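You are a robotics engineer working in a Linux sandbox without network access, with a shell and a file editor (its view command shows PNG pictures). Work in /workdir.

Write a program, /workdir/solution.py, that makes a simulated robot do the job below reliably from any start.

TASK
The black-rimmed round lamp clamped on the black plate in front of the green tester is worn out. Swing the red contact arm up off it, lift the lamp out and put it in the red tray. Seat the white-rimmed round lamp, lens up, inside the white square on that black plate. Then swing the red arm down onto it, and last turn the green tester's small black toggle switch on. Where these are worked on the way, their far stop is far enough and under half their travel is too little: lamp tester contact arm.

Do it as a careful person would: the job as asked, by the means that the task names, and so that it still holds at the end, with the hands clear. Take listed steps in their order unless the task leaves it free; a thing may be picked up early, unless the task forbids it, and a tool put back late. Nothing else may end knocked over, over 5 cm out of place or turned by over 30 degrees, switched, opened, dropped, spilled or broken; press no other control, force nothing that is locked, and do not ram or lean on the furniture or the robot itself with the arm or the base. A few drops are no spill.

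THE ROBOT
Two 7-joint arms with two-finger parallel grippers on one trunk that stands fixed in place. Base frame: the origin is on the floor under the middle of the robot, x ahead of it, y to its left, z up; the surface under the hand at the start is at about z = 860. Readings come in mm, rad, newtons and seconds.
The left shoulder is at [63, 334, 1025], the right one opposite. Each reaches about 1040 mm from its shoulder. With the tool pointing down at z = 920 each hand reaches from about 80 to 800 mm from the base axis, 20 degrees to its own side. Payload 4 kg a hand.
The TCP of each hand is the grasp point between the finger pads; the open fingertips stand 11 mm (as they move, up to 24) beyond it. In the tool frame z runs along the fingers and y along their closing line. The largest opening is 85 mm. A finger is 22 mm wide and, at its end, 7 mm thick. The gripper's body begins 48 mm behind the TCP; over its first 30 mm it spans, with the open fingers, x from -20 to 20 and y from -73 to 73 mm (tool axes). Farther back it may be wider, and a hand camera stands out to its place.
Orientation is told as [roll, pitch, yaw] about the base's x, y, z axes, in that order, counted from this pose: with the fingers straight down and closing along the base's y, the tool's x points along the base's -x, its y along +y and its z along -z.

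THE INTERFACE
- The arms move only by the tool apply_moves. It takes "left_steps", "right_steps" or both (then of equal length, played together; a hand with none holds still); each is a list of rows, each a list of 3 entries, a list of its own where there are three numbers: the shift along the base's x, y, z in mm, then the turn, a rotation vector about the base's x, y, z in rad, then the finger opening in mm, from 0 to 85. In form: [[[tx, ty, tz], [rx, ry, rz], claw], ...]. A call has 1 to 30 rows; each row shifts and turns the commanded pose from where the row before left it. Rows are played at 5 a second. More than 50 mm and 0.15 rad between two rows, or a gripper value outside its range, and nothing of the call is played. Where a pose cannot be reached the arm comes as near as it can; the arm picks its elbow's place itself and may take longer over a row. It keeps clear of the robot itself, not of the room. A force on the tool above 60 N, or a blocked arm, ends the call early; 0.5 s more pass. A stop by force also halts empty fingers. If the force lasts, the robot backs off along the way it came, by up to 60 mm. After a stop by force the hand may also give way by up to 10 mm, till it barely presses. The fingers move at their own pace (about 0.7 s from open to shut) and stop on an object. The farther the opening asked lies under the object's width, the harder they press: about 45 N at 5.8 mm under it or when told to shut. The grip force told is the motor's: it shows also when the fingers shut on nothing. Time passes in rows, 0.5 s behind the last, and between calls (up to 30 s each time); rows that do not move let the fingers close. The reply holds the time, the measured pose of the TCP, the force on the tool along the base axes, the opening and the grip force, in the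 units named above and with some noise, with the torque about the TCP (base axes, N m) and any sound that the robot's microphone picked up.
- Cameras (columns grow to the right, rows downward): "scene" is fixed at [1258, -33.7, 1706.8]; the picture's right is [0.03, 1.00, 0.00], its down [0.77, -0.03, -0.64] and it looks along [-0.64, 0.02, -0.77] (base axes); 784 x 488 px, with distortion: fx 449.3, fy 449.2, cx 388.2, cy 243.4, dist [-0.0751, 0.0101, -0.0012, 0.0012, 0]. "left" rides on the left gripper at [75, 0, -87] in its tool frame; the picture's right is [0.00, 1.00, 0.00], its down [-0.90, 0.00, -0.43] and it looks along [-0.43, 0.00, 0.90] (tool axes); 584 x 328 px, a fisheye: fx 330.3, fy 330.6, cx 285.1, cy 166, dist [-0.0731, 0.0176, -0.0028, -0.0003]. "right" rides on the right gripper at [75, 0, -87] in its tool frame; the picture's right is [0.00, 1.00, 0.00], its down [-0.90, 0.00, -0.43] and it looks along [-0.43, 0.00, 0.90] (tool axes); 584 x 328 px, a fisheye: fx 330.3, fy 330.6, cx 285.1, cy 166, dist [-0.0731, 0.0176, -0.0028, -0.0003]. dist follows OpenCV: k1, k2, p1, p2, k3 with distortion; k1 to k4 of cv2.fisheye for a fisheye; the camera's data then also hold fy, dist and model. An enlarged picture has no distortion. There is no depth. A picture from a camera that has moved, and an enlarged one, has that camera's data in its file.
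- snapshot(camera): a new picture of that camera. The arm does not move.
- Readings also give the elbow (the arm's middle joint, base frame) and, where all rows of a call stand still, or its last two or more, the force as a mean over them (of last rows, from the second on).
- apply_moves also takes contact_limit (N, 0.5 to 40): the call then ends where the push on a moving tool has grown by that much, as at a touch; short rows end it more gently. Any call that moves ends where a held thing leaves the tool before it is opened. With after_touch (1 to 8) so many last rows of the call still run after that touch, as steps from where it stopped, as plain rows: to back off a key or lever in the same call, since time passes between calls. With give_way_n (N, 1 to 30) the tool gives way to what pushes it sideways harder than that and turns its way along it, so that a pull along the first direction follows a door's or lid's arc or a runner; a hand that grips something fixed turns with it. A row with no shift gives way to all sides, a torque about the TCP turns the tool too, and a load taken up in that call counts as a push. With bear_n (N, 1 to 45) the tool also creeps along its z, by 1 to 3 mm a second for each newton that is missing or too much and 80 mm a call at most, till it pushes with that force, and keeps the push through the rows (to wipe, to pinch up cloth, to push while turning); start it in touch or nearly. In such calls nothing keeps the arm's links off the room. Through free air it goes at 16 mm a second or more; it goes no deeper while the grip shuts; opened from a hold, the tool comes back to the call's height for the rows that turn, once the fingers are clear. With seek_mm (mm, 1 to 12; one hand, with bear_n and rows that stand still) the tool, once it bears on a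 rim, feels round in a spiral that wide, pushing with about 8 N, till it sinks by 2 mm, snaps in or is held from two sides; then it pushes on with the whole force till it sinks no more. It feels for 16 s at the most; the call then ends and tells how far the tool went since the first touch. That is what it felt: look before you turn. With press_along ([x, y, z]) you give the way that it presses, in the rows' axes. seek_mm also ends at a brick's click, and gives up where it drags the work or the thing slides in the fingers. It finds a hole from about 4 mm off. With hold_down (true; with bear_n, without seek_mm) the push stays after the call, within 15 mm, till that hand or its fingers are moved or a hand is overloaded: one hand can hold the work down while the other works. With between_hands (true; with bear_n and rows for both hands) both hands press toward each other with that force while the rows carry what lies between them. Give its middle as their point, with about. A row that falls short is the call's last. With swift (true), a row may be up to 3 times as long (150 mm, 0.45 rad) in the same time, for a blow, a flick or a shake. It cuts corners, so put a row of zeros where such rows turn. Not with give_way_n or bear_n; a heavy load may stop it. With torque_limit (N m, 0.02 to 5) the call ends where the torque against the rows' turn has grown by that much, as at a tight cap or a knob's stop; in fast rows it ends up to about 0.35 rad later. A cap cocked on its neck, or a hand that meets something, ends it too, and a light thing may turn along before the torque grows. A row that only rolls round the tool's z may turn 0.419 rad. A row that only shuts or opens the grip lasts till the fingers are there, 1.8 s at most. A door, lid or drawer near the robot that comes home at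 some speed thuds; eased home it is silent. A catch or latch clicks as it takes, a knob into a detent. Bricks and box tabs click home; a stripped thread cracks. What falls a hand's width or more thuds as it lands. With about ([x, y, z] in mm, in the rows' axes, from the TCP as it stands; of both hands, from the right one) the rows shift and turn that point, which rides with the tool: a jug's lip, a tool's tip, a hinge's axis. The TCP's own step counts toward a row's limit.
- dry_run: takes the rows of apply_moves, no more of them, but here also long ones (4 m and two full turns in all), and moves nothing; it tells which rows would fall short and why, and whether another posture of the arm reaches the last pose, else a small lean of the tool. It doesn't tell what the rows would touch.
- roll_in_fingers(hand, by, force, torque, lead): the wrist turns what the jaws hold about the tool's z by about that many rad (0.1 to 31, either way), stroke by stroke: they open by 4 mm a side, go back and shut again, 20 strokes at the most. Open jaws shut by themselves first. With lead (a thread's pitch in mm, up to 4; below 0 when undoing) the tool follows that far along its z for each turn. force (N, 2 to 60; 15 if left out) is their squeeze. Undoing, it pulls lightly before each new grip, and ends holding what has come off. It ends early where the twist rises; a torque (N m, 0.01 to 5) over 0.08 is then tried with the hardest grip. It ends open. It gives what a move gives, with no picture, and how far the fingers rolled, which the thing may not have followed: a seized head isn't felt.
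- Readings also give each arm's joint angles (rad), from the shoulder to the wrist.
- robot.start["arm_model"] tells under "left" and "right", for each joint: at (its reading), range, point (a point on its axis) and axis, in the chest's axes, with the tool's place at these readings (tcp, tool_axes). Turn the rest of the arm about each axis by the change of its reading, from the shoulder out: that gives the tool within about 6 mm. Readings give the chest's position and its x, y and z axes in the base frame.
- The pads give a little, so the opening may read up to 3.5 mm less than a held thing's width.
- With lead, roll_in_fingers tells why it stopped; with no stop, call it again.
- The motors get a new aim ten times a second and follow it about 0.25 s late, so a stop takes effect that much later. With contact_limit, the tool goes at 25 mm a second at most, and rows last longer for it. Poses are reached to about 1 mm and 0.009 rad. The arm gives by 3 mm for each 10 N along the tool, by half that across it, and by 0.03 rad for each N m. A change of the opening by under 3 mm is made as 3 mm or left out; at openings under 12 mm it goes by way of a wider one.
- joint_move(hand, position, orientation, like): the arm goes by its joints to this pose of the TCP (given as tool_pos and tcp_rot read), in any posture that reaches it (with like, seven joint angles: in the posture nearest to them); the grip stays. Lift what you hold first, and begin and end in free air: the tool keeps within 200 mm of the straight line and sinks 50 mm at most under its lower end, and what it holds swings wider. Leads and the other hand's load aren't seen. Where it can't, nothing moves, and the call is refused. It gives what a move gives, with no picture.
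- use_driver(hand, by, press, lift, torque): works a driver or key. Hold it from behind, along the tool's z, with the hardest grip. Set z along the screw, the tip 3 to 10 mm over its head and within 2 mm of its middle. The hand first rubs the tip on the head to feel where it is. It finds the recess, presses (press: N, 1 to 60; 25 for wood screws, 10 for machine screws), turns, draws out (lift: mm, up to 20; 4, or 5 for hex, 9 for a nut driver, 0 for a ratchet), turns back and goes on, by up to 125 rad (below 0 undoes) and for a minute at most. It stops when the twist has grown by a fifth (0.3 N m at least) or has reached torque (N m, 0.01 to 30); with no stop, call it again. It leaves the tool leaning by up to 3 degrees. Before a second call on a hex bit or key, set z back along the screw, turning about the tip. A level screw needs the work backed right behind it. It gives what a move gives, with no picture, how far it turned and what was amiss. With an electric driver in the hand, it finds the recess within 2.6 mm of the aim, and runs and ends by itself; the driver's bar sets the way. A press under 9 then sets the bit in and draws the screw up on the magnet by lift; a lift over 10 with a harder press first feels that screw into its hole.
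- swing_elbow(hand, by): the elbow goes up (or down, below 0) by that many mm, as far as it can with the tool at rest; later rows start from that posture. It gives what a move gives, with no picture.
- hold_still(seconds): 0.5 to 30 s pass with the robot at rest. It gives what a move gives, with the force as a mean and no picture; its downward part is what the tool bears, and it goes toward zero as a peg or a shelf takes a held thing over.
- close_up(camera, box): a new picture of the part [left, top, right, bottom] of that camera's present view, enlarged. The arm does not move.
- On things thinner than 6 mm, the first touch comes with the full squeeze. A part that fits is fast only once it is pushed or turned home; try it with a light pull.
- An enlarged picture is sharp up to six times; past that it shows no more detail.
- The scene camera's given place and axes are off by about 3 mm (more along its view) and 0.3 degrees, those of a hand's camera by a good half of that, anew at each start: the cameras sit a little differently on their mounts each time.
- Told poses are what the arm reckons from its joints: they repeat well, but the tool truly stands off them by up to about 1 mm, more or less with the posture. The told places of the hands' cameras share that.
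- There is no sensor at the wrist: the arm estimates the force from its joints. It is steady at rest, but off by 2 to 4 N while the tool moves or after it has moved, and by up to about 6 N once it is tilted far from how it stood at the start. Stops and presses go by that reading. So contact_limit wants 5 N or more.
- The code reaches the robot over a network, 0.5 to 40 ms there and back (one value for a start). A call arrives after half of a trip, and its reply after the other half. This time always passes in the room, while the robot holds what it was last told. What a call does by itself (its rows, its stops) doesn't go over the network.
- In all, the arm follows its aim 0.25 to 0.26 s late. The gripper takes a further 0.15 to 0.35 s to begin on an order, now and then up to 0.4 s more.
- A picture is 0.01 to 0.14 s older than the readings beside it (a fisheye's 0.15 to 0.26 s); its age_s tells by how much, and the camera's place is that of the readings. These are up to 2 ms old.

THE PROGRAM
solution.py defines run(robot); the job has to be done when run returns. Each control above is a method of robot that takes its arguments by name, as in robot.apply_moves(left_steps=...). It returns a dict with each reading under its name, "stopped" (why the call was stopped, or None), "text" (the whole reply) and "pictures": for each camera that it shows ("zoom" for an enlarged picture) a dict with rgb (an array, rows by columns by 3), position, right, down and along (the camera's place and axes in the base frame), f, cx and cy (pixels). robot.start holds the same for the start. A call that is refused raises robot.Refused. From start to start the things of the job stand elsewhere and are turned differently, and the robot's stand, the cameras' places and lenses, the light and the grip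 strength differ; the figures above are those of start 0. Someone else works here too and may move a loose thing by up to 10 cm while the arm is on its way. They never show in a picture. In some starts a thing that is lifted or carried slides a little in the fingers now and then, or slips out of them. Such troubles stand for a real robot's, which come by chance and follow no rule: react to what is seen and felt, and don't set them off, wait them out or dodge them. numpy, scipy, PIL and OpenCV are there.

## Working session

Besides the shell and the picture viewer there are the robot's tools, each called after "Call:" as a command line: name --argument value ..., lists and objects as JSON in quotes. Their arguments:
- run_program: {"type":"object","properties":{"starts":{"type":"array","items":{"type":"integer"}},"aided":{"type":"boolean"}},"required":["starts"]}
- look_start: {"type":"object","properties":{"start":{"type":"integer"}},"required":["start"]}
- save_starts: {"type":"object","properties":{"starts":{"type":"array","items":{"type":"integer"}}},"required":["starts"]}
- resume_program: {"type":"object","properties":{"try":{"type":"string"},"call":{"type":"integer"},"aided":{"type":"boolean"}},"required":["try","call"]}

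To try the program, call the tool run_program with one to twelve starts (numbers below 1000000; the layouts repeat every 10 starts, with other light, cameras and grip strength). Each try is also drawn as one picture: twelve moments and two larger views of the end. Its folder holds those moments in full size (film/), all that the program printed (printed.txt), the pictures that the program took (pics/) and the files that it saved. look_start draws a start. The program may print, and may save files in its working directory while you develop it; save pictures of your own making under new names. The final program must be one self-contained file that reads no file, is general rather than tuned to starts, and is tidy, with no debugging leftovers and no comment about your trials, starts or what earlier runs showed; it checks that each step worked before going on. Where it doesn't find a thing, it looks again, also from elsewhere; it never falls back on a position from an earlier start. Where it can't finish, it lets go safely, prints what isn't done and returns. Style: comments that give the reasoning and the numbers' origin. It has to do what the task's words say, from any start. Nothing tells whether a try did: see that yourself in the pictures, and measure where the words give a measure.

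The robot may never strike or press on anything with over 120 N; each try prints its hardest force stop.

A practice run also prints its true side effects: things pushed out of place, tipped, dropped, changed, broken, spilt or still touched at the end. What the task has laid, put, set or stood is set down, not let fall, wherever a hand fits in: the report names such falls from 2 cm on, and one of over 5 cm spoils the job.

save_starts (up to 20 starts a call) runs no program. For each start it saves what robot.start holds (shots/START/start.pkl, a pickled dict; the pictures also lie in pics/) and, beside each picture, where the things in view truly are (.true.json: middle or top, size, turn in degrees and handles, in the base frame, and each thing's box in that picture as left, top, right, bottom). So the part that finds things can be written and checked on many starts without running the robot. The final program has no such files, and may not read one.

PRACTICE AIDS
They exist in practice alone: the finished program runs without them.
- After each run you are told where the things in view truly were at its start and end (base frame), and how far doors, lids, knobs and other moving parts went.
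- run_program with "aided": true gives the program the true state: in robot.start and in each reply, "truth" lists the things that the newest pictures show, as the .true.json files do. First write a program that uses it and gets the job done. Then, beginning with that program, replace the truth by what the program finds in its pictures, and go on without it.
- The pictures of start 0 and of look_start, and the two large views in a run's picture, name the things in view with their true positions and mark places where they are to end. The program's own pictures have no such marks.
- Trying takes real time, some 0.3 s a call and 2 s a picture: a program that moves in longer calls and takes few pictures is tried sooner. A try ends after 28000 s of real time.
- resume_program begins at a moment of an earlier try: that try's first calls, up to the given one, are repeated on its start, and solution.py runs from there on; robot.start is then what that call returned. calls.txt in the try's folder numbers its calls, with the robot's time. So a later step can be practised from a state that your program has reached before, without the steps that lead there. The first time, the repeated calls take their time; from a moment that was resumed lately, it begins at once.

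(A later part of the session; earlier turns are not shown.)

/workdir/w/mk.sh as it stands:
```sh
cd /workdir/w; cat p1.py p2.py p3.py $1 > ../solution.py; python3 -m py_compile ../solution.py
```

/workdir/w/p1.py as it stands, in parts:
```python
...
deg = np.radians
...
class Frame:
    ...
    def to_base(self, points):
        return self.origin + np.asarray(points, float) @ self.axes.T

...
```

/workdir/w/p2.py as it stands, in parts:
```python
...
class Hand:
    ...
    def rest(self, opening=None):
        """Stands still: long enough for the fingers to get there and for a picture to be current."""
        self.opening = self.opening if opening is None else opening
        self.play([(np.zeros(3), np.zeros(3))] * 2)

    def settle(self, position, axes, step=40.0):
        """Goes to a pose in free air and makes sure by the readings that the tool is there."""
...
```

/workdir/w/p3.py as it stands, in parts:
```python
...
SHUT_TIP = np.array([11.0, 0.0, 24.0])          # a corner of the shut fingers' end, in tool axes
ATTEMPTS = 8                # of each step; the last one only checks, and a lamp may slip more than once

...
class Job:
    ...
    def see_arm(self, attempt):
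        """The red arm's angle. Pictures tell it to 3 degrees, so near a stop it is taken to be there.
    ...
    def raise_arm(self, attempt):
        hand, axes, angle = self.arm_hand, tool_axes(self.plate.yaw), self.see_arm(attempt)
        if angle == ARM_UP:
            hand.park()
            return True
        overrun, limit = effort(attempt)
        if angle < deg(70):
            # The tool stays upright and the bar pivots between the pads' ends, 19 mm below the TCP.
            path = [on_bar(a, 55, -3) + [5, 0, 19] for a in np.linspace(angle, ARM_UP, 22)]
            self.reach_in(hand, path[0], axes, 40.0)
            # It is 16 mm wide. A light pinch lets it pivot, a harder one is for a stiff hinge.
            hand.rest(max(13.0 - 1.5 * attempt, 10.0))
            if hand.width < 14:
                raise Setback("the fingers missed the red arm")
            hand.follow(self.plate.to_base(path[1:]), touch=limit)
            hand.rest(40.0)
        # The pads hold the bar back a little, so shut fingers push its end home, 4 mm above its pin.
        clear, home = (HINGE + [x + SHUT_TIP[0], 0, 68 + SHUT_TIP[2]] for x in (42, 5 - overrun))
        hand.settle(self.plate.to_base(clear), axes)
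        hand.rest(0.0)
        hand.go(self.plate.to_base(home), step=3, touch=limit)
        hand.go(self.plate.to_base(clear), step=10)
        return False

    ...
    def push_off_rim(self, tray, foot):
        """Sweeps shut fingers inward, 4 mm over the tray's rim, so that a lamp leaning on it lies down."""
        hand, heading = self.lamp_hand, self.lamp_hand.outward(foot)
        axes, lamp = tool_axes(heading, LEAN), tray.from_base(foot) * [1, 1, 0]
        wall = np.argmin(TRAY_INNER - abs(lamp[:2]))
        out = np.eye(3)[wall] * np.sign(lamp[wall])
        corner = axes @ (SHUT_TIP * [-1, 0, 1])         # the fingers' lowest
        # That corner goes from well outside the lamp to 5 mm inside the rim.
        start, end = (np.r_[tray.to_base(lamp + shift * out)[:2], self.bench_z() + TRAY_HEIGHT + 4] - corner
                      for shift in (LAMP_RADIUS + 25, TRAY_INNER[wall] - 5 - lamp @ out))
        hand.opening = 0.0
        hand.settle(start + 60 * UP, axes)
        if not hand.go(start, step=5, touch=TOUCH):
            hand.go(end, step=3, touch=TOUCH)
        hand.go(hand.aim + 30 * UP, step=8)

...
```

Call:
run_program --starts '[31,32,33,34,35,36,37,38,39,40]'

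```text
start 31: the program ran to its end; ended at 198 s after 128 calls; force stops 0; side effects: none; picture: runs/017_start31/film.png
truly, at the start (base frame, mm): lamp tester contact arm middle [536.0, -125.0, 911.0], turned to 88.0 degrees (shut 0.0, open 88.0); puck lamp middle [590.0, -125.0, 883.0], turned 180.0 degrees; reject tray middle [924.0, 39.0, 875.0], turned 169.0 degrees; puck lamp middle [672.0, 28.0, 865.0], turned 137.0 degrees; lamp tester nest top [590.0, -125.0, 878.0], turned 180.0 degrees; lamp tester switch middle [640.0, -200.0, 923.0], turned to -25.0 degrees (shut -25.0, open 25.0); lamp tester dial middle [494.0, -204.0, 920.0], turned to 0.0 degrees (shut 0.0, open 180.0); pass tray middle [420.0, 4.0, 875.0], turned 180.0 degrees
truly, at the end (base frame, mm): lamp tester contact arm middle [536.0, -125.0, 911.0], turned to 88.0 degrees (shut 0.0, open 88.0); puck lamp middle [916.0, 39.0, 869.0], turned -109.0 degrees; reject tray middle [924.0, 39.0, 875.0], turned 169.0 degrees; puck lamp middle [590.0, -124.0, 883.0], turned 75.0 degrees; lamp tester nest top [590.0, -125.0, 878.0], turned 180.0 degrees; lamp tester switch middle [640.0, -200.0, 937.0], turned to 25.0 degrees (shut -25.0, open 25.0); lamp tester dial middle [494.0, -204.0, 920.0], turned to 0.0 degrees (shut 0.0, open 180.0); pass tray middle [420.0, 4.0, 875.0], turned 180.0 degrees; fuse test key middle [830.0, -175.0, 927.0], slid to -0.0 (shut 0.0, open 5.0)
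truly, parts that move: lamp tester contact arm turns from 0 (shut) to 88 (open) degrees: 88 at the start, -0 to 88 on the way, 88 at the end; lamp tester switch turns from -25 (shut) to 25 (open) degrees: -25 at the start, -25 to 25 on the way, 25 at the end; lamp tester dial turns from 0 (shut) to 180 (open) degrees: 0 at the start, 0 to 0 on the way, 0 at the end; fuse test key slides from 0 (shut) to 5 (open) mm: -0 at the start, -0 to -0 on the way, -0 at the end; hot air dial turns from 0 (shut) to 140 (open) degrees: 0 at the start, 0 to 0 on the way, 0 at the end
Trying again: the white-rimmed lamp has been moved.
The job is done.

start 32: the program ran to its end; ended at 194 s after 120 calls; force stops 0; side effects: none; picture: runs/017_start32/film.png
truly, at the start (base frame, mm): lamp tester contact arm middle [486.0, -75.0, 911.0], turned to 88.0 degrees (shut 0.0, open 88.0); puck lamp middle [540.0, -75.0, 883.0], turned 180.0 degrees; reject tray middle [810.0, 258.0, 875.0], turned -177.0 degrees; puck lamp middle [602.0, 53.0, 865.0], turned 167.0 degrees; lamp tester nest top [540.0, -75.0, 878.0], turned 180.0 degrees; lamp tester switch middle [590.0, -150.0, 923.0], turned to -25.0 degrees (shut -25.0, open 25.0); pass tray middle [370.0, 218.0, 875.0], turned 180.0 degrees; lamp tester dial middle [444.0, -154.0, 920.0], turned to 0.0 degrees (shut 0.0, open 180.0); fuse middle [770.0, 150.0, 862.0], turned 172.0 degrees
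truly, at the end (base frame, mm): lamp tester contact arm middle [486.0, -75.0, 911.0], turned to 88.0 degrees (shut 0.0, open 88.0); puck lamp middle [809.0, 257.0, 869.0], turned -151.0 degrees; reject tray middle [810.0, 258.0, 875.0], turned -177.0 degrees; puck lamp middle [540.0, -75.0, 883.0], turned 105.0 degrees; lamp tester nest top [540.0, -75.0, 878.0], turned 180.0 degrees; lamp tester switch middle [590.0, -150.0, 937.0], turned to 25.0 degrees (shut -25.0, open 25.0); lamp tester dial middle [444.0, -154.0, 920.0], turned to 0.0 degrees (shut 0.0, open 180.0); pass tray middle [370.0, 218.0, 875.0], turned 180.0 degrees; fuse test key middle [780.0, -125.0, 927.0], slid to -0.0 (shut 0.0, open 5.0); fuse middle [770.0, 150.0, 862.0], turned 172.0 degrees
truly, parts that move: lamp tester contact arm turns from 0 (shut) to 88 (open) degrees: 88 at the start, -0 to 88 on the way, 88 at the end; lamp tester switch turns from -25 (shut) to 25 (open) degrees: -25 at the start, -25 to 25 on the way, 25 at the end; lamp tester dial turns from 0 (shut) to 180 (open) degrees: 0 at the start, 0 to 0 on the way, 0 at the end; fuse test key slides from 0 (shut) to 5 (open) mm: -0 at the start, -0 to -0 on the way, -0 at the end
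The job is done.

start 33: the program ran to its end; ended at 189 s after 124 calls; force stops 0; side effects: none; picture: runs/017_start33/film.png
truly, at the start (base frame, mm): lamp tester contact arm middle [486.0, -75.0, 911.0], turned to 88.0 degrees (shut 0.0, open 88.0); puck lamp middle [540.0, -75.0, 883.0], turned 180.0 degrees; reject tray middle [743.0, 196.0, 875.0], turned -147.0 degrees; puck lamp middle [582.0, 153.0, 865.0], turned -5.0 degrees; lamp tester nest top [540.0, -75.0, 878.0], turned 180.0 degrees; lamp tester switch middle [590.0, -150.0, 923.0], turned to -25.0 degrees (shut -25.0, open 25.0); lamp tester dial middle [444.0, -154.0, 920.0], turned to 0.0 degrees (shut 0.0, open 180.0); pass tray middle [370.0, 142.0, 875.0], turned 180.0 degrees; fuse test key middle [780.0, -125.0, 927.0], slid to -0.0 (shut 0.0, open 5.0)
truly, at the end (base frame, mm): lamp tester contact arm middle [486.0, -75.0, 911.0], turned to 88.0 degrees (shut 0.0, open 88.0); puck lamp middle [745.0, 195.0, 869.0], turned -121.0 degrees; reject tray middle [743.0, 196.0, 875.0], turned -147.0 degrees; puck lamp middle [540.0, -74.0, 883.0], turned -76.0 degrees; lamp tester nest top [540.0, -75.0, 878.0], turned 180.0 degrees; lamp tester switch middle [590.0, -150.0, 937.0], turned to 25.0 degrees (shut -25.0, open 25.0); lamp tester dial middle [444.0, -154.0, 920.0], turned to 0.0 degrees (shut 0.0, open 180.0); pass tray middle [370.0, 142.0, 875.0], turned 180.0 degrees; fuse test key middle [780.0, -125.0, 927.0], slid to -0.0 (shut 0.0, open 5.0)
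truly, parts that move: lamp tester contact arm turns from 0 (shut) to 88 (open) degrees: 88 at the start, -0 to 88 on the way, 88 at the end; lamp tester switch turns from -25 (shut) to 25 (open) degrees: -25 at the start, -25 to 25 on the way, 25 at the end; lamp tester dial turns from 0 (shut) to 180 (open) degrees: 0 at the start, 0 to 0 on the way, 0 at the end; fuse test key slides from 0 (shut) to 5 (open) mm: -0 at the start, -0 to -0 on the way, -0 at the end
The job is done.

start 34: the program ran to its end; ended at 193 s after 122 calls; force stops 0; side effects: none; picture: runs/017_start34/film.png
truly, at the start (base frame, mm): lamp tester contact arm middle [486.0, -175.0, 911.0], turned to 88.0 degrees (shut 0.0, open 88.0); puck lamp middle [540.0, -175.0, 883.0], turned 180.0 degrees; reject tray middle [795.0, 109.0, 875.0], turned -22.0 degrees; puck lamp middle [594.0, -58.0, 865.0], turned -133.0 degrees; lamp tester nest top [540.0, -175.0, 878.0], turned 180.0 degrees; lamp tester switch middle [590.0, -250.0, 923.0], turned to -25.0 degrees (shut -25.0, open 25.0); pass tray middle [370.0, 72.0, 875.0], turned 180.0 degrees; lamp tester dial middle [444.0, -254.0, 920.0], turned to 0.0 degrees (shut 0.0, open 180.0); fuse middle [770.0, 4.0, 862.0], turned 172.0 degrees
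truly, at the end (base frame, mm): lamp tester contact arm middle [486.0, -175.0, 911.0], turned to 88.0 degrees (shut 0.0, open 88.0); puck lamp middle [796.0, 108.0, 869.0], turned -47.0 degrees; reject tray middle [795.0, 109.0, 875.0], turned -22.0 degrees; puck lamp middle [539.0, -175.0, 883.0], turned 172.0 degrees; lamp tester nest top [540.0, -175.0, 878.0], turned 180.0 degrees; lamp tester switch middle [590.0, -250.0, 937.0], turned to 25.0 degrees (shut -25.0, open 25.0); lamp tester dial middle [444.0, -254.0, 920.0], turned to 0.0 degrees (shut 0.0, open 180.0); pass tray middle [370.0, 72.0, 875.0], turned 180.0 degrees; fuse test key middle [780.0, -225.0, 927.0], slid to -0.0 (shut 0.0, open 5.0)
truly, parts that move: lamp tester contact arm turns from 0 (shut) to 88 (open) degrees: 88 at the start, -0 to 88 on the way, 88 at the end; lamp tester switch turns from -25 (shut) to 25 (open) degrees: -25 at the start, -25 to 25 on the way, 25 at the end; lamp tester dial turns from 0 (shut) to 180 (open) degrees: 0 at the start, 0 to 0 on the way, 0 at the end; fuse test key slides from 0 (shut) to 5 (open) mm: -0 at the start, -0 to -0 on the way, -0 at the end
The job is done.

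start 35: the program ran to its end; ended at 189 s after 122 calls; force stops 0; side effects: none; picture: runs/017_start35/film.png
truly, at the start (base frame, mm): lamp tester contact arm middle [486.0, -125.0, 911.0], turned to 88.0 degrees (shut 0.0, open 88.0); puck lamp middle [540.0, -125.0, 883.0], turned 180.0 degrees; reject tray middle [810.0, 194.0, 875.0], turned -177.0 degrees; puck lamp middle [592.0, 103.0, 865.0], turned -63.0 degrees; lamp tester nest top [540.0, -125.0, 878.0], turned 180.0 degrees; lamp tester switch middle [590.0, -200.0, 923.0], turned to -25.0 degrees (shut -25.0, open 25.0); lamp tester dial middle [444.0, -204.0, 920.0], turned to 0.0 degrees (shut 0.0, open 180.0); pass tray middle [370.0, 154.0, 875.0], turned 180.0 degrees; fuse middle [770.0, 86.0, 862.0], turned 172.0 degrees
truly, at the end (base frame, mm): lamp tester contact arm middle [486.0, -125.0, 911.0], turned to 88.0 degrees (shut 0.0, open 88.0); puck lamp middle [809.0, 193.0, 869.0], turned -151.0 degrees; reject tray middle [810.0, 194.0, 875.0], turned -177.0 degrees; puck lamp middle [540.0, -126.0, 883.0], turned -132.0 degrees; lamp tester nest top [540.0, -125.0, 878.0], turned 180.0 degrees; lamp tester switch middle [590.0, -200.0, 937.0], turned to 25.0 degrees (shut -25.0, open 25.0); lamp tester dial middle [444.0, -204.0, 920.0], turned to 0.0 degrees (shut 0.0, open 180.0); pass tray middle [370.0, 154.0, 875.0], turned 180.0 degrees; fuse test key middle [780.0, -175.0, 927.0], slid to -0.0 (shut 0.0, open 5.0)
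truly, parts that move: lamp tester contact arm turns from 0 (shut) to 88 (open) degrees: 88 at the start, -0 to 88 on the way, 88 at the end; lamp tester switch turns from -25 (shut) to 25 (open) degrees: -25 at the start, -25 to 25 on the way, 25 at the end; lamp tester dial turns from 0 (shut) to 180 (open) degrees: 0 at the start, 0 to 0 on the way, 0 at the end; fuse test key slides from 0 (shut) to 5 (open) mm: -0 at the start, -0 to -0 on the way, -0 at the end
The job is done.

start 36: the program ran to its end; ended at 236 s after 152 calls; force stops 0; side effects: none; picture: runs/017_start36/film.png
truly, at the start (base frame, mm): lamp tester contact arm middle [486.0, -125.0, 911.0], turned to 88.0 degrees (shut 0.0, open 88.0); puck lamp middle [540.0, -125.0, 883.0], turned 180.0 degrees; reject tray middle [847.0, 144.0, 875.0], turned 23.0 degrees; puck lamp middle [587.0, 74.0, 865.0], turned 170.0 degrees; lamp tester nest top [540.0, -125.0, 878.0], turned 180.0 degrees; lamp tester switch middle [590.0, -200.0, 923.0], turned to -25.0 degrees (shut -25.0, open 25.0); lamp tester dial middle [444.0, -204.0, 920.0], turned to 0.0 degrees (shut 0.0, open 180.0); pass tray middle [370.0, 101.0, 875.0], turned 180.0 degrees; fuse test key middle [780.0, -175.0, 927.0], slid to -0.0 (shut 0.0, open 5.0)
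truly, at the end (base frame, mm): lamp tester contact arm middle [486.0, -125.0, 911.0], turned to 88.0 degrees (shut 0.0, open 88.0); puck lamp middle [848.0, 143.0, 869.0], turned -128.0 degrees; reject tray middle [847.0, 144.0, 875.0], turned 23.0 degrees; puck lamp middle [539.0, -125.0, 883.0], turned 110.0 degrees; lamp tester nest top [540.0, -125.0, 878.0], turned 180.0 degrees; lamp tester switch middle [590.0, -200.0, 937.0], turned to 25.0 degrees (shut -25.0, open 25.0); lamp tester dial middle [444.0, -204.0, 920.0], turned to 0.0 degrees (shut 0.0, open 180.0); pass tray middle [370.0, 101.0, 875.0], turned 180.0 degrees; fuse test key middle [780.0, -175.0, 927.0], slid to -0.0 (shut 0.0, open 5.0)
truly, parts that move: lamp tester contact arm turns from 0 (shut) to 88 (open) degrees: 88 at the start, -0 to 88 on the way, 88 at the end; lamp tester switch turns from -25 (shut) to 25 (open) degrees: -25 at the start, -25 to 25 on the way, 25 at the end; lamp tester dial turns from 0 (shut) to 180 (open) degrees: 0 at the start, 0 to 0 on the way, 0 at the end; fuse test key slides from 0 (shut) to 5 (open) mm: -0 at the start, -0 to -0 on the way, -0 at the end; hot air dial turns from 0 (shut) to 140 (open) degrees: 0 at the start, 0 to 0 on the way, 0 at the end
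Trying again: the white-rimmed lamp has been moved.
The job is done.

start 37: the program ran to its end; ended at 189 s after 124 calls; force stops 0; side effects: none; picture: runs/017_start37/film.png
truly, at the start (base frame, mm): lamp tester contact arm middle [486.0, -125.0, 911.0], turned to 88.0 degrees (shut 0.0, open 88.0); puck lamp middle [540.0, -125.0, 883.0], turned 180.0 degrees; reject tray middle [755.0, 39.0, 875.0], turned 14.0 degrees; puck lamp middle [609.0, 145.0, 865.0], turned -97.0 degrees; lamp tester nest top [540.0, -125.0, 878.0], turned 180.0 degrees; lamp tester switch middle [590.0, -200.0, 923.0], turned to -25.0 degrees (shut -25.0, open 25.0); pass tray middle [370.0, 8.0, 875.0], turned 180.0 degrees; lamp tester dial middle [444.0, -204.0, 920.0], turned to 0.0 degrees (shut 0.0, open 180.0)
truly, at the end (base frame, mm): lamp tester contact arm middle [486.0, -125.0, 911.0], turned to 88.0 degrees (shut 0.0, open 88.0); puck lamp middle [755.0, 39.0, 869.0], turned -138.0 degrees; reject tray middle [755.0, 39.0, 875.0], turned 14.0 degrees; puck lamp middle [540.0, -125.0, 883.0], turned -168.0 degrees; lamp tester nest top [540.0, -125.0, 878.0], turned 180.0 degrees; lamp tester switch middle [590.0, -200.0, 937.0], turned to 25.0 degrees (shut -25.0, open 25.0); lamp tester dial middle [444.0, -204.0, 920.0], turned to 0.0 degrees (shut 0.0, open 180.0); fuse test key middle [780.0, -175.0, 927.0], slid to -0.0 (shut 0.0, open 5.0); pass tray middle [370.0, 8.0, 875.0], turned 180.0 degrees
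truly, parts that move: lamp tester contact arm turns from 0 (shut) to 88 (open) degrees: 88 at the start, -0 to 88 on the way, 88 at the end; lamp tester switch turns from -25 (shut) to 25 (open) degrees: -25 at the start, -25 to 25 on the way, 25 at the end; lamp tester dial turns from 0 (shut) to 180 (open) degrees: 0 at the start, 0 to 0 on the way, 0 at the end; fuse test key slides from 0 (shut) to 5 (open) mm: -0 at the start, -0 to -0 on the way, -0 at the end; hot air dial turns from 0 (shut) to 140 (open) degrees: 0 at the start, 0 to 0 on the way, 0 at the end
The job is done.

start 38: the program ran to its end; ended at 199 s after 135 calls; force stops 0; side effects: none; picture: runs/017_start38/film.png
truly, at the start (base frame, mm): lamp tester contact arm middle [486.0, -75.0, 911.0], turned to 88.0 degrees (shut 0.0, open 88.0); puck lamp middle [540.0, -75.0, 883.0], turned -180.0 degrees; reject tray middle [829.0, 130.0, 875.0], turned 112.0 degrees; puck lamp middle [595.0, 60.0, 865.0], turned 146.0 degrees; lamp tester nest top [540.0, -75.0, 878.0], turned -180.0 degrees; lamp tester switch middle [590.0, -150.0, 923.0], turned to -25.0 degrees (shut -25.0, open 25.0); lamp tester dial middle [444.0, -154.0, 920.0], turned to 0.0 degrees (shut 0.0, open 180.0); pass tray middle [370.0, 64.0, 875.0], turned -180.0 degrees; fuse test key middle [780.0, -125.0, 927.0], slid to -0.0 (shut 0.0, open 5.0); fuse middle [770.0, -4.0, 862.0], turned 172.0 degrees
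truly, at the end (base frame, mm): lamp tester contact arm middle [486.0, -75.0, 911.0], turned to 88.0 degrees (shut 0.0, open 88.0); puck lamp middle [830.0, 130.0, 869.0], turned -94.0 degrees; reject tray middle [829.0, 130.0, 875.0], turned 112.0 degrees; puck lamp middle [541.0, -74.0, 883.0], turned 77.0 degrees; lamp tester nest top [540.0, -75.0, 878.0], turned -180.0 degrees; lamp tester switch middle [590.0, -150.0, 937.0], turned to 25.0 degrees (shut -25.0, open 25.0); lamp tester dial middle [444.0, -154.0, 920.0], turned to 0.0 degrees (shut 0.0, open 180.0); pass tray middle [370.0, 64.0, 875.0], turned -180.0 degrees; fuse test key middle [780.0, -125.0, 927.0], slid to -0.0 (shut 0.0, open 5.0)
truly, parts that move: lamp tester contact arm turns from 0 (shut) to 88 (open) degrees: 88 at the start, -0 to 88 on the way, 88 at the end; lamp tester switch turns from -25 (shut) to 25 (open) degrees: -25 at the start, -25 to 25 on the way, 25 at the end; lamp tester dial turns from 0 (shut) to 180 (open) degrees: 0 at the start, 0 to 0 on the way, 0 at the end; fuse test key slides from 0 (shut) to 5 (open) mm: -0 at the start, -0 to -0 on the way, -0 at the end; hot air dial turns from 0 (shut) to 140 (open) degrees: 0 at the start, 0 to 0 on the way, 0 at the end
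Trying again: the white-rimmed lamp has been moved.
The job is done.

start 39: the program ran to its end; ended at 191 s after 126 calls; force stops 0; side effects: none; picture: runs/017_start39/film.png
truly, at the start (base frame, mm): lamp tester contact arm middle [536.0, -125.0, 911.0], turned to 88.0 degrees (shut 0.0, open 88.0); puck lamp middle [590.0, -125.0, 883.0], turned 180.0 degrees; reject tray middle [908.0, 52.0, 875.0], turned 75.0 degrees; puck lamp middle [612.0, 72.0, 865.0], turned -8.0 degrees; lamp tester nest top [590.0, -125.0, 878.0], turned 180.0 degrees; lamp tester switch middle [640.0, -200.0, 923.0], turned to -25.0 degrees (shut -25.0, open 25.0); lamp tester dial middle [494.0, -204.0, 920.0], turned to 0.0 degrees (shut 0.0, open 180.0); pass tray middle [420.0, 8.0, 875.0], turned 180.0 degrees
truly, at the end (base frame, mm): lamp tester contact arm middle [536.0, -125.0, 911.0], turned to 88.0 degrees (shut 0.0, open 88.0); puck lamp middle [909.0, 51.0, 869.0], turned -109.0 degrees; reject tray middle [908.0, 52.0, 875.0], turned 75.0 degrees; puck lamp middle [590.0, -125.0, 883.0], turned -74.0 degrees; lamp tester nest top [590.0, -125.0, 878.0], turned 180.0 degrees; lamp tester switch middle [640.0, -200.0, 937.0], turned to 25.0 degrees (shut -25.0, open 25.0); lamp tester dial middle [494.0, -204.0, 920.0], turned to 0.0 degrees (shut 0.0, open 180.0); pass tray middle [420.0, 8.0, 875.0], turned 180.0 degrees; fuse test key middle [830.0, -175.0, 927.0], slid to -0.0 (shut 0.0, open 5.0)
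truly, parts that move: lamp tester contact arm turns from 0 (shut) to 88 (open) degrees: 88 at the start, -0 to 88 on the way, 88 at the end; lamp tester switch turns from -25 (shut) to 25 (open) degrees: -25 at the start, -25 to 25 on the way, 25 at the end; lamp tester dial turns from 0 (shut) to 180 (open) degrees: 0 at the start, 0 to 0 on the way, 0 at the end; fuse test key slides from 0 (shut) to 5 (open) mm: -0 at the start, -0 to -0 on the way, -0 at the end; hinge drawer slides from 0 (shut) to 357 (open) mm: 0 at the start, 0 to 0 on the way, 0 at the end; hot air dial turns from 0 (shut) to 140 (open) degrees: 0 at the start, 0 to 0 on the way, 0 at the end
The job is done.

start 40: the program ran to its end; ended at 189 s after 124 calls; force stops 0; side effects: none; picture: runs/017_start40/film.png
truly, at the start (base frame, mm): lamp tester contact arm middle [536.0, -175.0, 911.0], turned to 88.0 degrees (shut 0.0, open 88.0); puck lamp middle [590.0, -175.0, 883.0], turned 180.0 degrees; reject tray middle [931.0, 94.0, 875.0], turned -20.0 degrees; puck lamp middle [616.0, 64.0, 865.0], turned 3.0 degrees; lamp tester nest top [590.0, -175.0, 878.0], turned 180.0 degrees; lamp tester switch middle [640.0, -250.0, 923.0], turned to -25.0 degrees (shut -25.0, open 25.0); pass tray middle [420.0, 53.0, 875.0], turned 180.0 degrees; lamp tester dial middle [494.0, -254.0, 920.0], turned to 0.0 degrees (shut 0.0, open 180.0); fuse middle [820.0, -15.0, 862.0], turned 172.0 degrees
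truly, at the end (base frame, mm): lamp tester contact arm middle [536.0, -175.0, 911.0], turned to 88.0 degrees (shut 0.0, open 88.0); puck lamp middle [936.0, 92.0, 869.0], turned -106.0 degrees; reject tray middle [931.0, 94.0, 875.0], turned -20.0 degrees; puck lamp middle [590.0, -176.0, 883.0], turned -61.0 degrees; lamp tester nest top [590.0, -175.0, 878.0], turned 180.0 degrees; lamp tester switch middle [640.0, -250.0, 937.0], turned to 25.0 degrees (shut -25.0, open 25.0); lamp tester dial middle [494.0, -254.0, 920.0], turned to 0.0 degrees (shut 0.0, open 180.0); pass tray middle [420.0, 53.0, 875.0], turned 180.0 degrees; fuse test key middle [830.0, -225.0, 927.0], slid to -0.0 (shut 0.0, open 5.0)
truly, parts that move: lamp tester contact arm turns from 0 (shut) to 88 (open) degrees: 88 at the start, -0 to 88 on the way, 88 at the end; lamp tester switch turns from -25 (shut) to 25 (open) degrees: -25 at the start, -25 to 25 on the way, 25 at the end; lamp tester dial turns from 0 (shut) to 180 (open) degrees: 0 at the start, 0 to 0 on the way, 0 at the end; fuse test key slides from 0 (shut) to 5 (open) mm: -0 at the start, -0 to -0 on the way, -0 at the end; hinge drawer slides from 0 (shut) to 357 (open) mm: 0 at the start, 0 to 0 on the way, 0 at the end; hot air dial turns from 0 (shut) to 140 (open) degrees: 0 at the start, 0 to 0 on the way, 0 at the end
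The job is done.
```

```bash
cd /workdir; python3 w/sum.py 017 | cut -c1-330
```

```text
31 ang:2,3,91,91,3 swing:10 grip:62.9/38,62.4/39 tray:904.4 F4 w62.9 none:n ##:the white-rimmed lamp has been moved. seat:905.0! F5 w62.4 down:2! sw:4c,4
32 ang:2,3,90,91,2 swing:13 grip:62.8/42,62.4/43 tray:891.0! F2 w62.8 seat:904.9! F3 w62.0 down:2! sw:5c,3
33 ang:2,3,90,91,2 swing:9 grip:62.5/44,62.0/44 tray:891.8! F2 w62.5 seat:905.6! F2 w62.0 down:2! sw:5c,2
34 ang:2,2,90,90,2 swing:16 grip:62.7/31,62.7/32 tray:890.8! F4 w62.7 seat:904.8! F2 w62.7 down:2! sw:6c,2
35 ang:2,2,91,90,3 swing:13 grip:62.9/38,62.6/37 tray:890.8! F1 w62.9 seat:905.2! F3 w61.2 down:3! sw:5c,3
36 ang:2,2,63,90,90,2 swing:8,9 home:20 grip:62.9/21,62.5/21 tray:891.0! F2 w62.9 none:n ##:the white-rimmed lamp has been moved. seat:905.1! F1 w62.5 down:2! sw:2c,2
37 ang:2,2,90,90,2 swing:9 grip:62.8/30,62.3/30 tray:891.1! F4 w62.8 seat:904.8! F4 w62.3 down:2! sw:4c,3
38 ang:2,3,90,91,2 swing:12 grip:62.7/30,62.3/29 tray:891.2! F2 w62.7 none:n ##:the white-rimmed lamp has been moved. seat:905.1! F3 w62.3 down:3! sw:4c,2
39 ang:2,3,91,90,1 swing:11 grip:62.9/36,62.6/36 tray:891.6! F3 w62.9 seat:906.0! F2 w60.9 down:3! sw:7c,4
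40 ang:2,2,91,91,3 swing:11 grip:62.7/23,62.7/24 tray:903.5 F1 w58.9 seat:905.1! F1 w62.7 down:3! sw:2c,4
```

```bash
cd /workdir; grep -E "raise_arm|arm_angle [0-9]" runs/017_start36/log.txt | cut -c1-210 | sed 's/carry_out>//' | head -44; echo; grep -E "raise_arm" runs/017_start37/log.txt | cut -c1-160 | sed 's/carry_out>//' | sed -n 5,18p
```

```text
    arm_angle 2
9 out>raise_arm>see_arm>see_plate>look_at>view snapshot {'camera': 'right'}
    arm_angle 2
10 raise_arm>reach_in>settle>go r [ 511.  -124.3  971.8] [-0.1  0. ] F [1.1 0.  0.6] w 40.0 0.0   
11 raise_arm>reach_in>settle>rest r [ 511.  -124.3  971.8] [-0.1  0. ] F [1.1 0.1 0.5] w 40.0 0.1   
12 raise_arm>reach_in>go r [ 511.3 -125.   927.2] [-0.1 -0.1] F [ 0.2 -0.1  0.6] w 40.0 0.1   
13 raise_arm>rest r [ 511.2 -125.   927.3] [-0.1 -0.1] F [0.2 0.  0.9] w 15.9 5.5   
14 raise_arm r [ 463.2 -125.2  987. ] [-0.3  0.9] F [ 6.9 -0.7  3.3] w 15.9 6.0   
15 raise_arm>rest r [ 463.1 -125.2  987. ] [-0.3  1. ] F [0.4 0.3 0.7] w 40.0 0.1   
16 raise_arm>settle>go r [ 504.4 -124.6 1000.7] [-0.3 -0.1] F [ 0.6 -0.2 -0.3] w 40.0 0.0   
17 raise_arm>settle>rest r [ 504.2 -124.6 1001. ] [-0.3 -0. ] F [ 0.5 -0.3 -0.3] w 40.0 0.0   
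18 raise_arm>rest r [ 504.2 -124.6 1001. ] [-0.3 -0. ] F [ 0.6 -0.2 -0.2] w 0.0 16.6   
19 raise_arm>go r [ 458.1 -124.9 1013.2] [-0.5  0.7] F [ 3.9 -2.6 19.7] w 0.0 11.0   
20 raise_arm>go r [ 504.1 -124.5 1000.7] [-0.3 -0.1] F [0.9 0.3 0.3] w 0.0 17.2   
24 out>raise_arm>see_arm>see_plate>look_at>view snapshot {'camera': 'right'}
    arm_angle 63
25 raise_arm>reach_in>settle>go r [ 483.2 -124.6 1019.4] [-0.3  0.2] F [ 0.1 -1.   0.1] w 40.0 0.1   
26 raise_arm>reach_in>settle>rest r [ 483.3 -124.6 1019.3] [-0.3  0.2] F [ 0.  -0.9  0.2] w 40.0 0.0   
27 raise_arm>reach_in>go r [ 483.5 -124.8  974.4] [-0.3  0.2] F [0.5 0.1 1. ] w 40.0 0.0   
28 raise_arm>rest r [ 483.4 -125.1  974.4] [-0.3  0.2] F [0.7 0.3 0.8] w 15.9 21.0   
29 raise_arm r [ 464.3 -125.3  982.3] [-0.3  1.1] F [ 8.6 -0.4 -1.8] w 15.9 21.2   
30 raise_arm>rest r [ 464.2 -125.3  982.3] [-0.3  1.1] F [0.8 0.3 0. ] w 40.7 0.1   
31 raise_arm>settle>go r [ 503.7 -124.9  999.8] [-0.4 -0.1] F [ 0.3 -1.2  0.6] w 40.7 0.0   
32 raise_arm>settle>rest r [ 503.6 -125.  1000.2] [-0.3  0.1] F [ 0.2 -1.2  1. ] w 40.3 0.0   
33 raise_arm>rest r [ 503.6 -125.  1000.2] [-0.3  0.1] F [ 0.2 -1.3  0.8] w 0.0 14.3   
34 raise_arm>go r [ 468.  -125.2 1001.4] [-0.7  2.4] F [ 4.8 -0.3  0.6] w 0.0 11.1 STOP row 19 (right hand): the force on the tool changed by as much as  
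35 raise_arm>go r [ 502.6 -124.9 1000.2] [-0.8  2.1] F [ 0.5 -0.4 -0.3] w 0.0 14.5   
41 out>raise_arm>see_arm>see_plate>look_at>view snapshot {'camera': 'right'}
    arm_angle 90
42 raise_arm>park r [ 462.8 -304.4 1150. ] [4.1 0. ] F [ 0.6 -0.2  0.8] w 85.1 0.1   [0.047, 0.216, -0.019, 1.279, 0.007, 1.646, 0.005]
    arm_angle 90
    arm_angle 2

13 raise_arm>rest r [ 511.2 -124.8  927.3] [0. 0.] F [ 0.7 -0.2  0.1] w 16.1 18.6   
14 raise_arm r [ 464.7 -124.6  987.5] [-0.1  1.1] F [ 8.8 -0.1 -1.3] w 16.1 18.4   
15 raise_arm>rest r [ 464.7 -124.6  987.6] [-0.1  1.1] F [-0.4  0.7 -0.7] w 40.7 0.1   
16 raise_arm>settle>go r [ 504.8 -124.  1000.4] [-0.1 -0.1] F [-0.7 -0.7 -0.5] w 40.7 0.0   
17 raise_arm>settle>rest r [ 504.3 -123.8 1000.8] [-0.1  0. ] F [-0.7 -0.7 -0.2] w 40.7 0.1   
18 raise_arm>rest r [ 504.3 -123.8 1000.8] [-0.1  0. ] F [-0.7 -0.7 -0.2] w 0.0 19.8   
19 raise_arm>go r [ 468.5 -124.5 1002.9] [-0.5  0.5] F [2.4 0.  0.8] w 0.0 20.3 STOP row 17 (right hand): the force on the tool changed by as much as 
20 raise_arm>go r [ 503.6 -123.6  998.9] [ 0.  -0.1] F [-0.3 -0.2 -0.1] w 0.0 20.4   
26 out>raise_arm>see_arm>see_plate>look_at>view snapshot {'camera': 'right'}
27 raise_arm>park r [ 462.9 -304.7 1150.2] [ 4.3 -0.1] F [-0.4  0.2 -1.9] w 85.1 0.0   [0.059, 0.218, -0.003, 1.278, 0.002, 1.648, 0.016]
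```

```bash
cd /workdir; for d in runs/01[2-7]_start*; do a=$(grep -m1 -E "raise_arm>rest r" $d/log.txt | sed -E 's/.* w ([0-9.]+) ([0-9.]+).*/\1 \2/'); b=$(grep -m1 -E "raise_arm r" $d/log.txt | sed -E 's/.*\] \[(.*)\] F (\[.*\]) w.*/\1 \2/'); c=$(grep -m1 -E "raise_arm>go r" $d/log.txt | sed -E 's/.* r \[(.*)\] \[(.*)\] F (\[.*\]) w.*/\3/');echo "$a | $b | $c ${d#runs/}"; done | sort -k2 -n | tr -s ' ' | awk 'NR<=12 || NR%5==0'
```

```text
15.9 5.5 | -0.3 0.9 [ 6.9 -0.7 3.3] | [ 3.9 -2.6 19.7] 017_start36
16.0 6.2 | 0.1 0.4 [-1. 1.2 -0.3] | [0.1 0.3 0.2] 015_start8
15.8 15.8 | -0.3 1. [6.4 1.3 0.3] | [ 1.7 -0.1 -1.7] 015_start2
15.8 16.0 | -0.1 1.4 [9.8 0.1 5.6] | [18.8 2.9 0.4] 014_start2
16.0 16.1 | -0.5 1.5 [13.4 -3.5 0.7] | [ 4.3 -2.3 0.9] 015_start6
15.9 16.2 | 0. 1. [10.1 1. -1.6] | [ 3.2 -1.7 -1. ] 016_start24
16.0 16.2 | -0.4 1.6 [13.4 -1.6 1.3] | [ 4.9 -0.5 1.2] 014_start6
16.0 16.2 | -0.4 1.7 [13.6 -3.5 0.2] | [23.1 1.4 1.6] 012_start6
15.8 16.3 | -0.2 1.3 [10. 0.2 -3.3] | [ 0.1 -0.8 -0.1] 014_start4
16.0 16.4 | -0.1 1. [ 8. -1.5 -0.2] | [3.8 2. 1.1] 012_start12
16.0 16.5 | -0.2 1.3 [12.3 4.4 0.7] | [ 3.7 0.9 -1.8] 013_start11
16.0 16.5 | -0.4 1.1 [14.8 -5.7 -2.2] | [ 6.1 -0.7 1.3] 016_start25
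16.1 16.7 | 0. 1.4 [8.4 2. 1. ] | [ 3.5 -1.8 1.5] 016_start27
16.0 17.5 | -0.2 1.6 [ 9.3 -4.2 2.7] | [ 2.6 -1.1 2.2] 016_start28
16.0 18.0 | -0.3 1.4 [13.2 2.5 1.3] | [22.6 3.2 1.5] 013_start18
15.9 18.7 | 0. 1. [ 16.1 0. -11. ] | [ 4.2 -0.5 -1.1] 013_start20
16.1 19.1 | -0.3 1.1 [ 7.3 -2. 2.9] | [ 3.3 0.5 -1. ] 016_start29
16.0 19.6 | 0.1 1.9 [15.5 -1.6 4.7] | [ 3. -0.1 0.3] 017_start34
16.1 20.6 | -0.1 0.8 [14.7 5.7 -3.2] | [2.8 0.9 1. ] 014_start3
```

```bash
cd /workdir; python3 - <<'P'
def rep(p,*pairs):
    s=open(p).read()
    for a,b in pairs:
        assert s.count(a)==1,(p,a); s=s.replace(a,b)
    open(p,'w').write(s)
rep('w/p3.py',
("        if angle < deg(70):\n","        if angle < NEARLY_UP:\n"),
("hand.rest(max(13.0 - 1.5 * attempt, 10.0))","hand.rest(max(12.5 - 1.5 * attempt, 10.0))"),
("""            hand.rest(40.0)
        # The pads""","""            hand.rest(40.0)
            if self.see_arm(attempt) < NEARLY_UP:       # it slid between the pads
                return False
        # The pads"""),
("""        hand.settle(self.plate.to_base(clear), axes)
        hand.rest(0.0)
""","""        hand.opening = 0.0
        hand.settle(self.plate.to_base(clear), axes)
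"""),
("ATTEMPTS = 8 ","NEARLY_UP = deg(72)         # from here on the red bar's end is high enough to be pushed level\nATTEMPTS = 8 "),
)
P
sh w/mk.sh dbg.py; sed -n '/^LEAN/,/^ATTEMPTS/p' w/p3.py
```

```text
LEAN = deg(40)
TIP_AHEAD = 3.6             # the leaning fingers' lowest corner lies this far ahead of the TCP
AROUND_LAMP = 77.0          # 5.5 mm to spare on each side, and the fingertips still meet the fence
GOOD_GRIP = (57.0, 68.0)    # openings on the lamp's rim; the pads give by 3.5 mm
RELEASE = 71.0
GRIP_HEIGHT = 3.5           # fingertips above the lamp's underside, where nothing is in their way
CARRY_HEIGHT = 43.0         # of the lamp over the bench: clears the trays, and a slip is no long fall
BESIDE_NEST = np.array([0.0, 130.0, 0.0])       # there a carried lamp is clear of plate and arm
SHUT_TIP = np.array([11.0, 0.0, 24.0])          # a corner of the shut fingers' end, in tool axes
NEARLY_UP = deg(72)         # from here on the red bar's end is high enough to be pushed level
ATTEMPTS = 8                # of each step; the last one only checks, and a lamp may slip more than once
```

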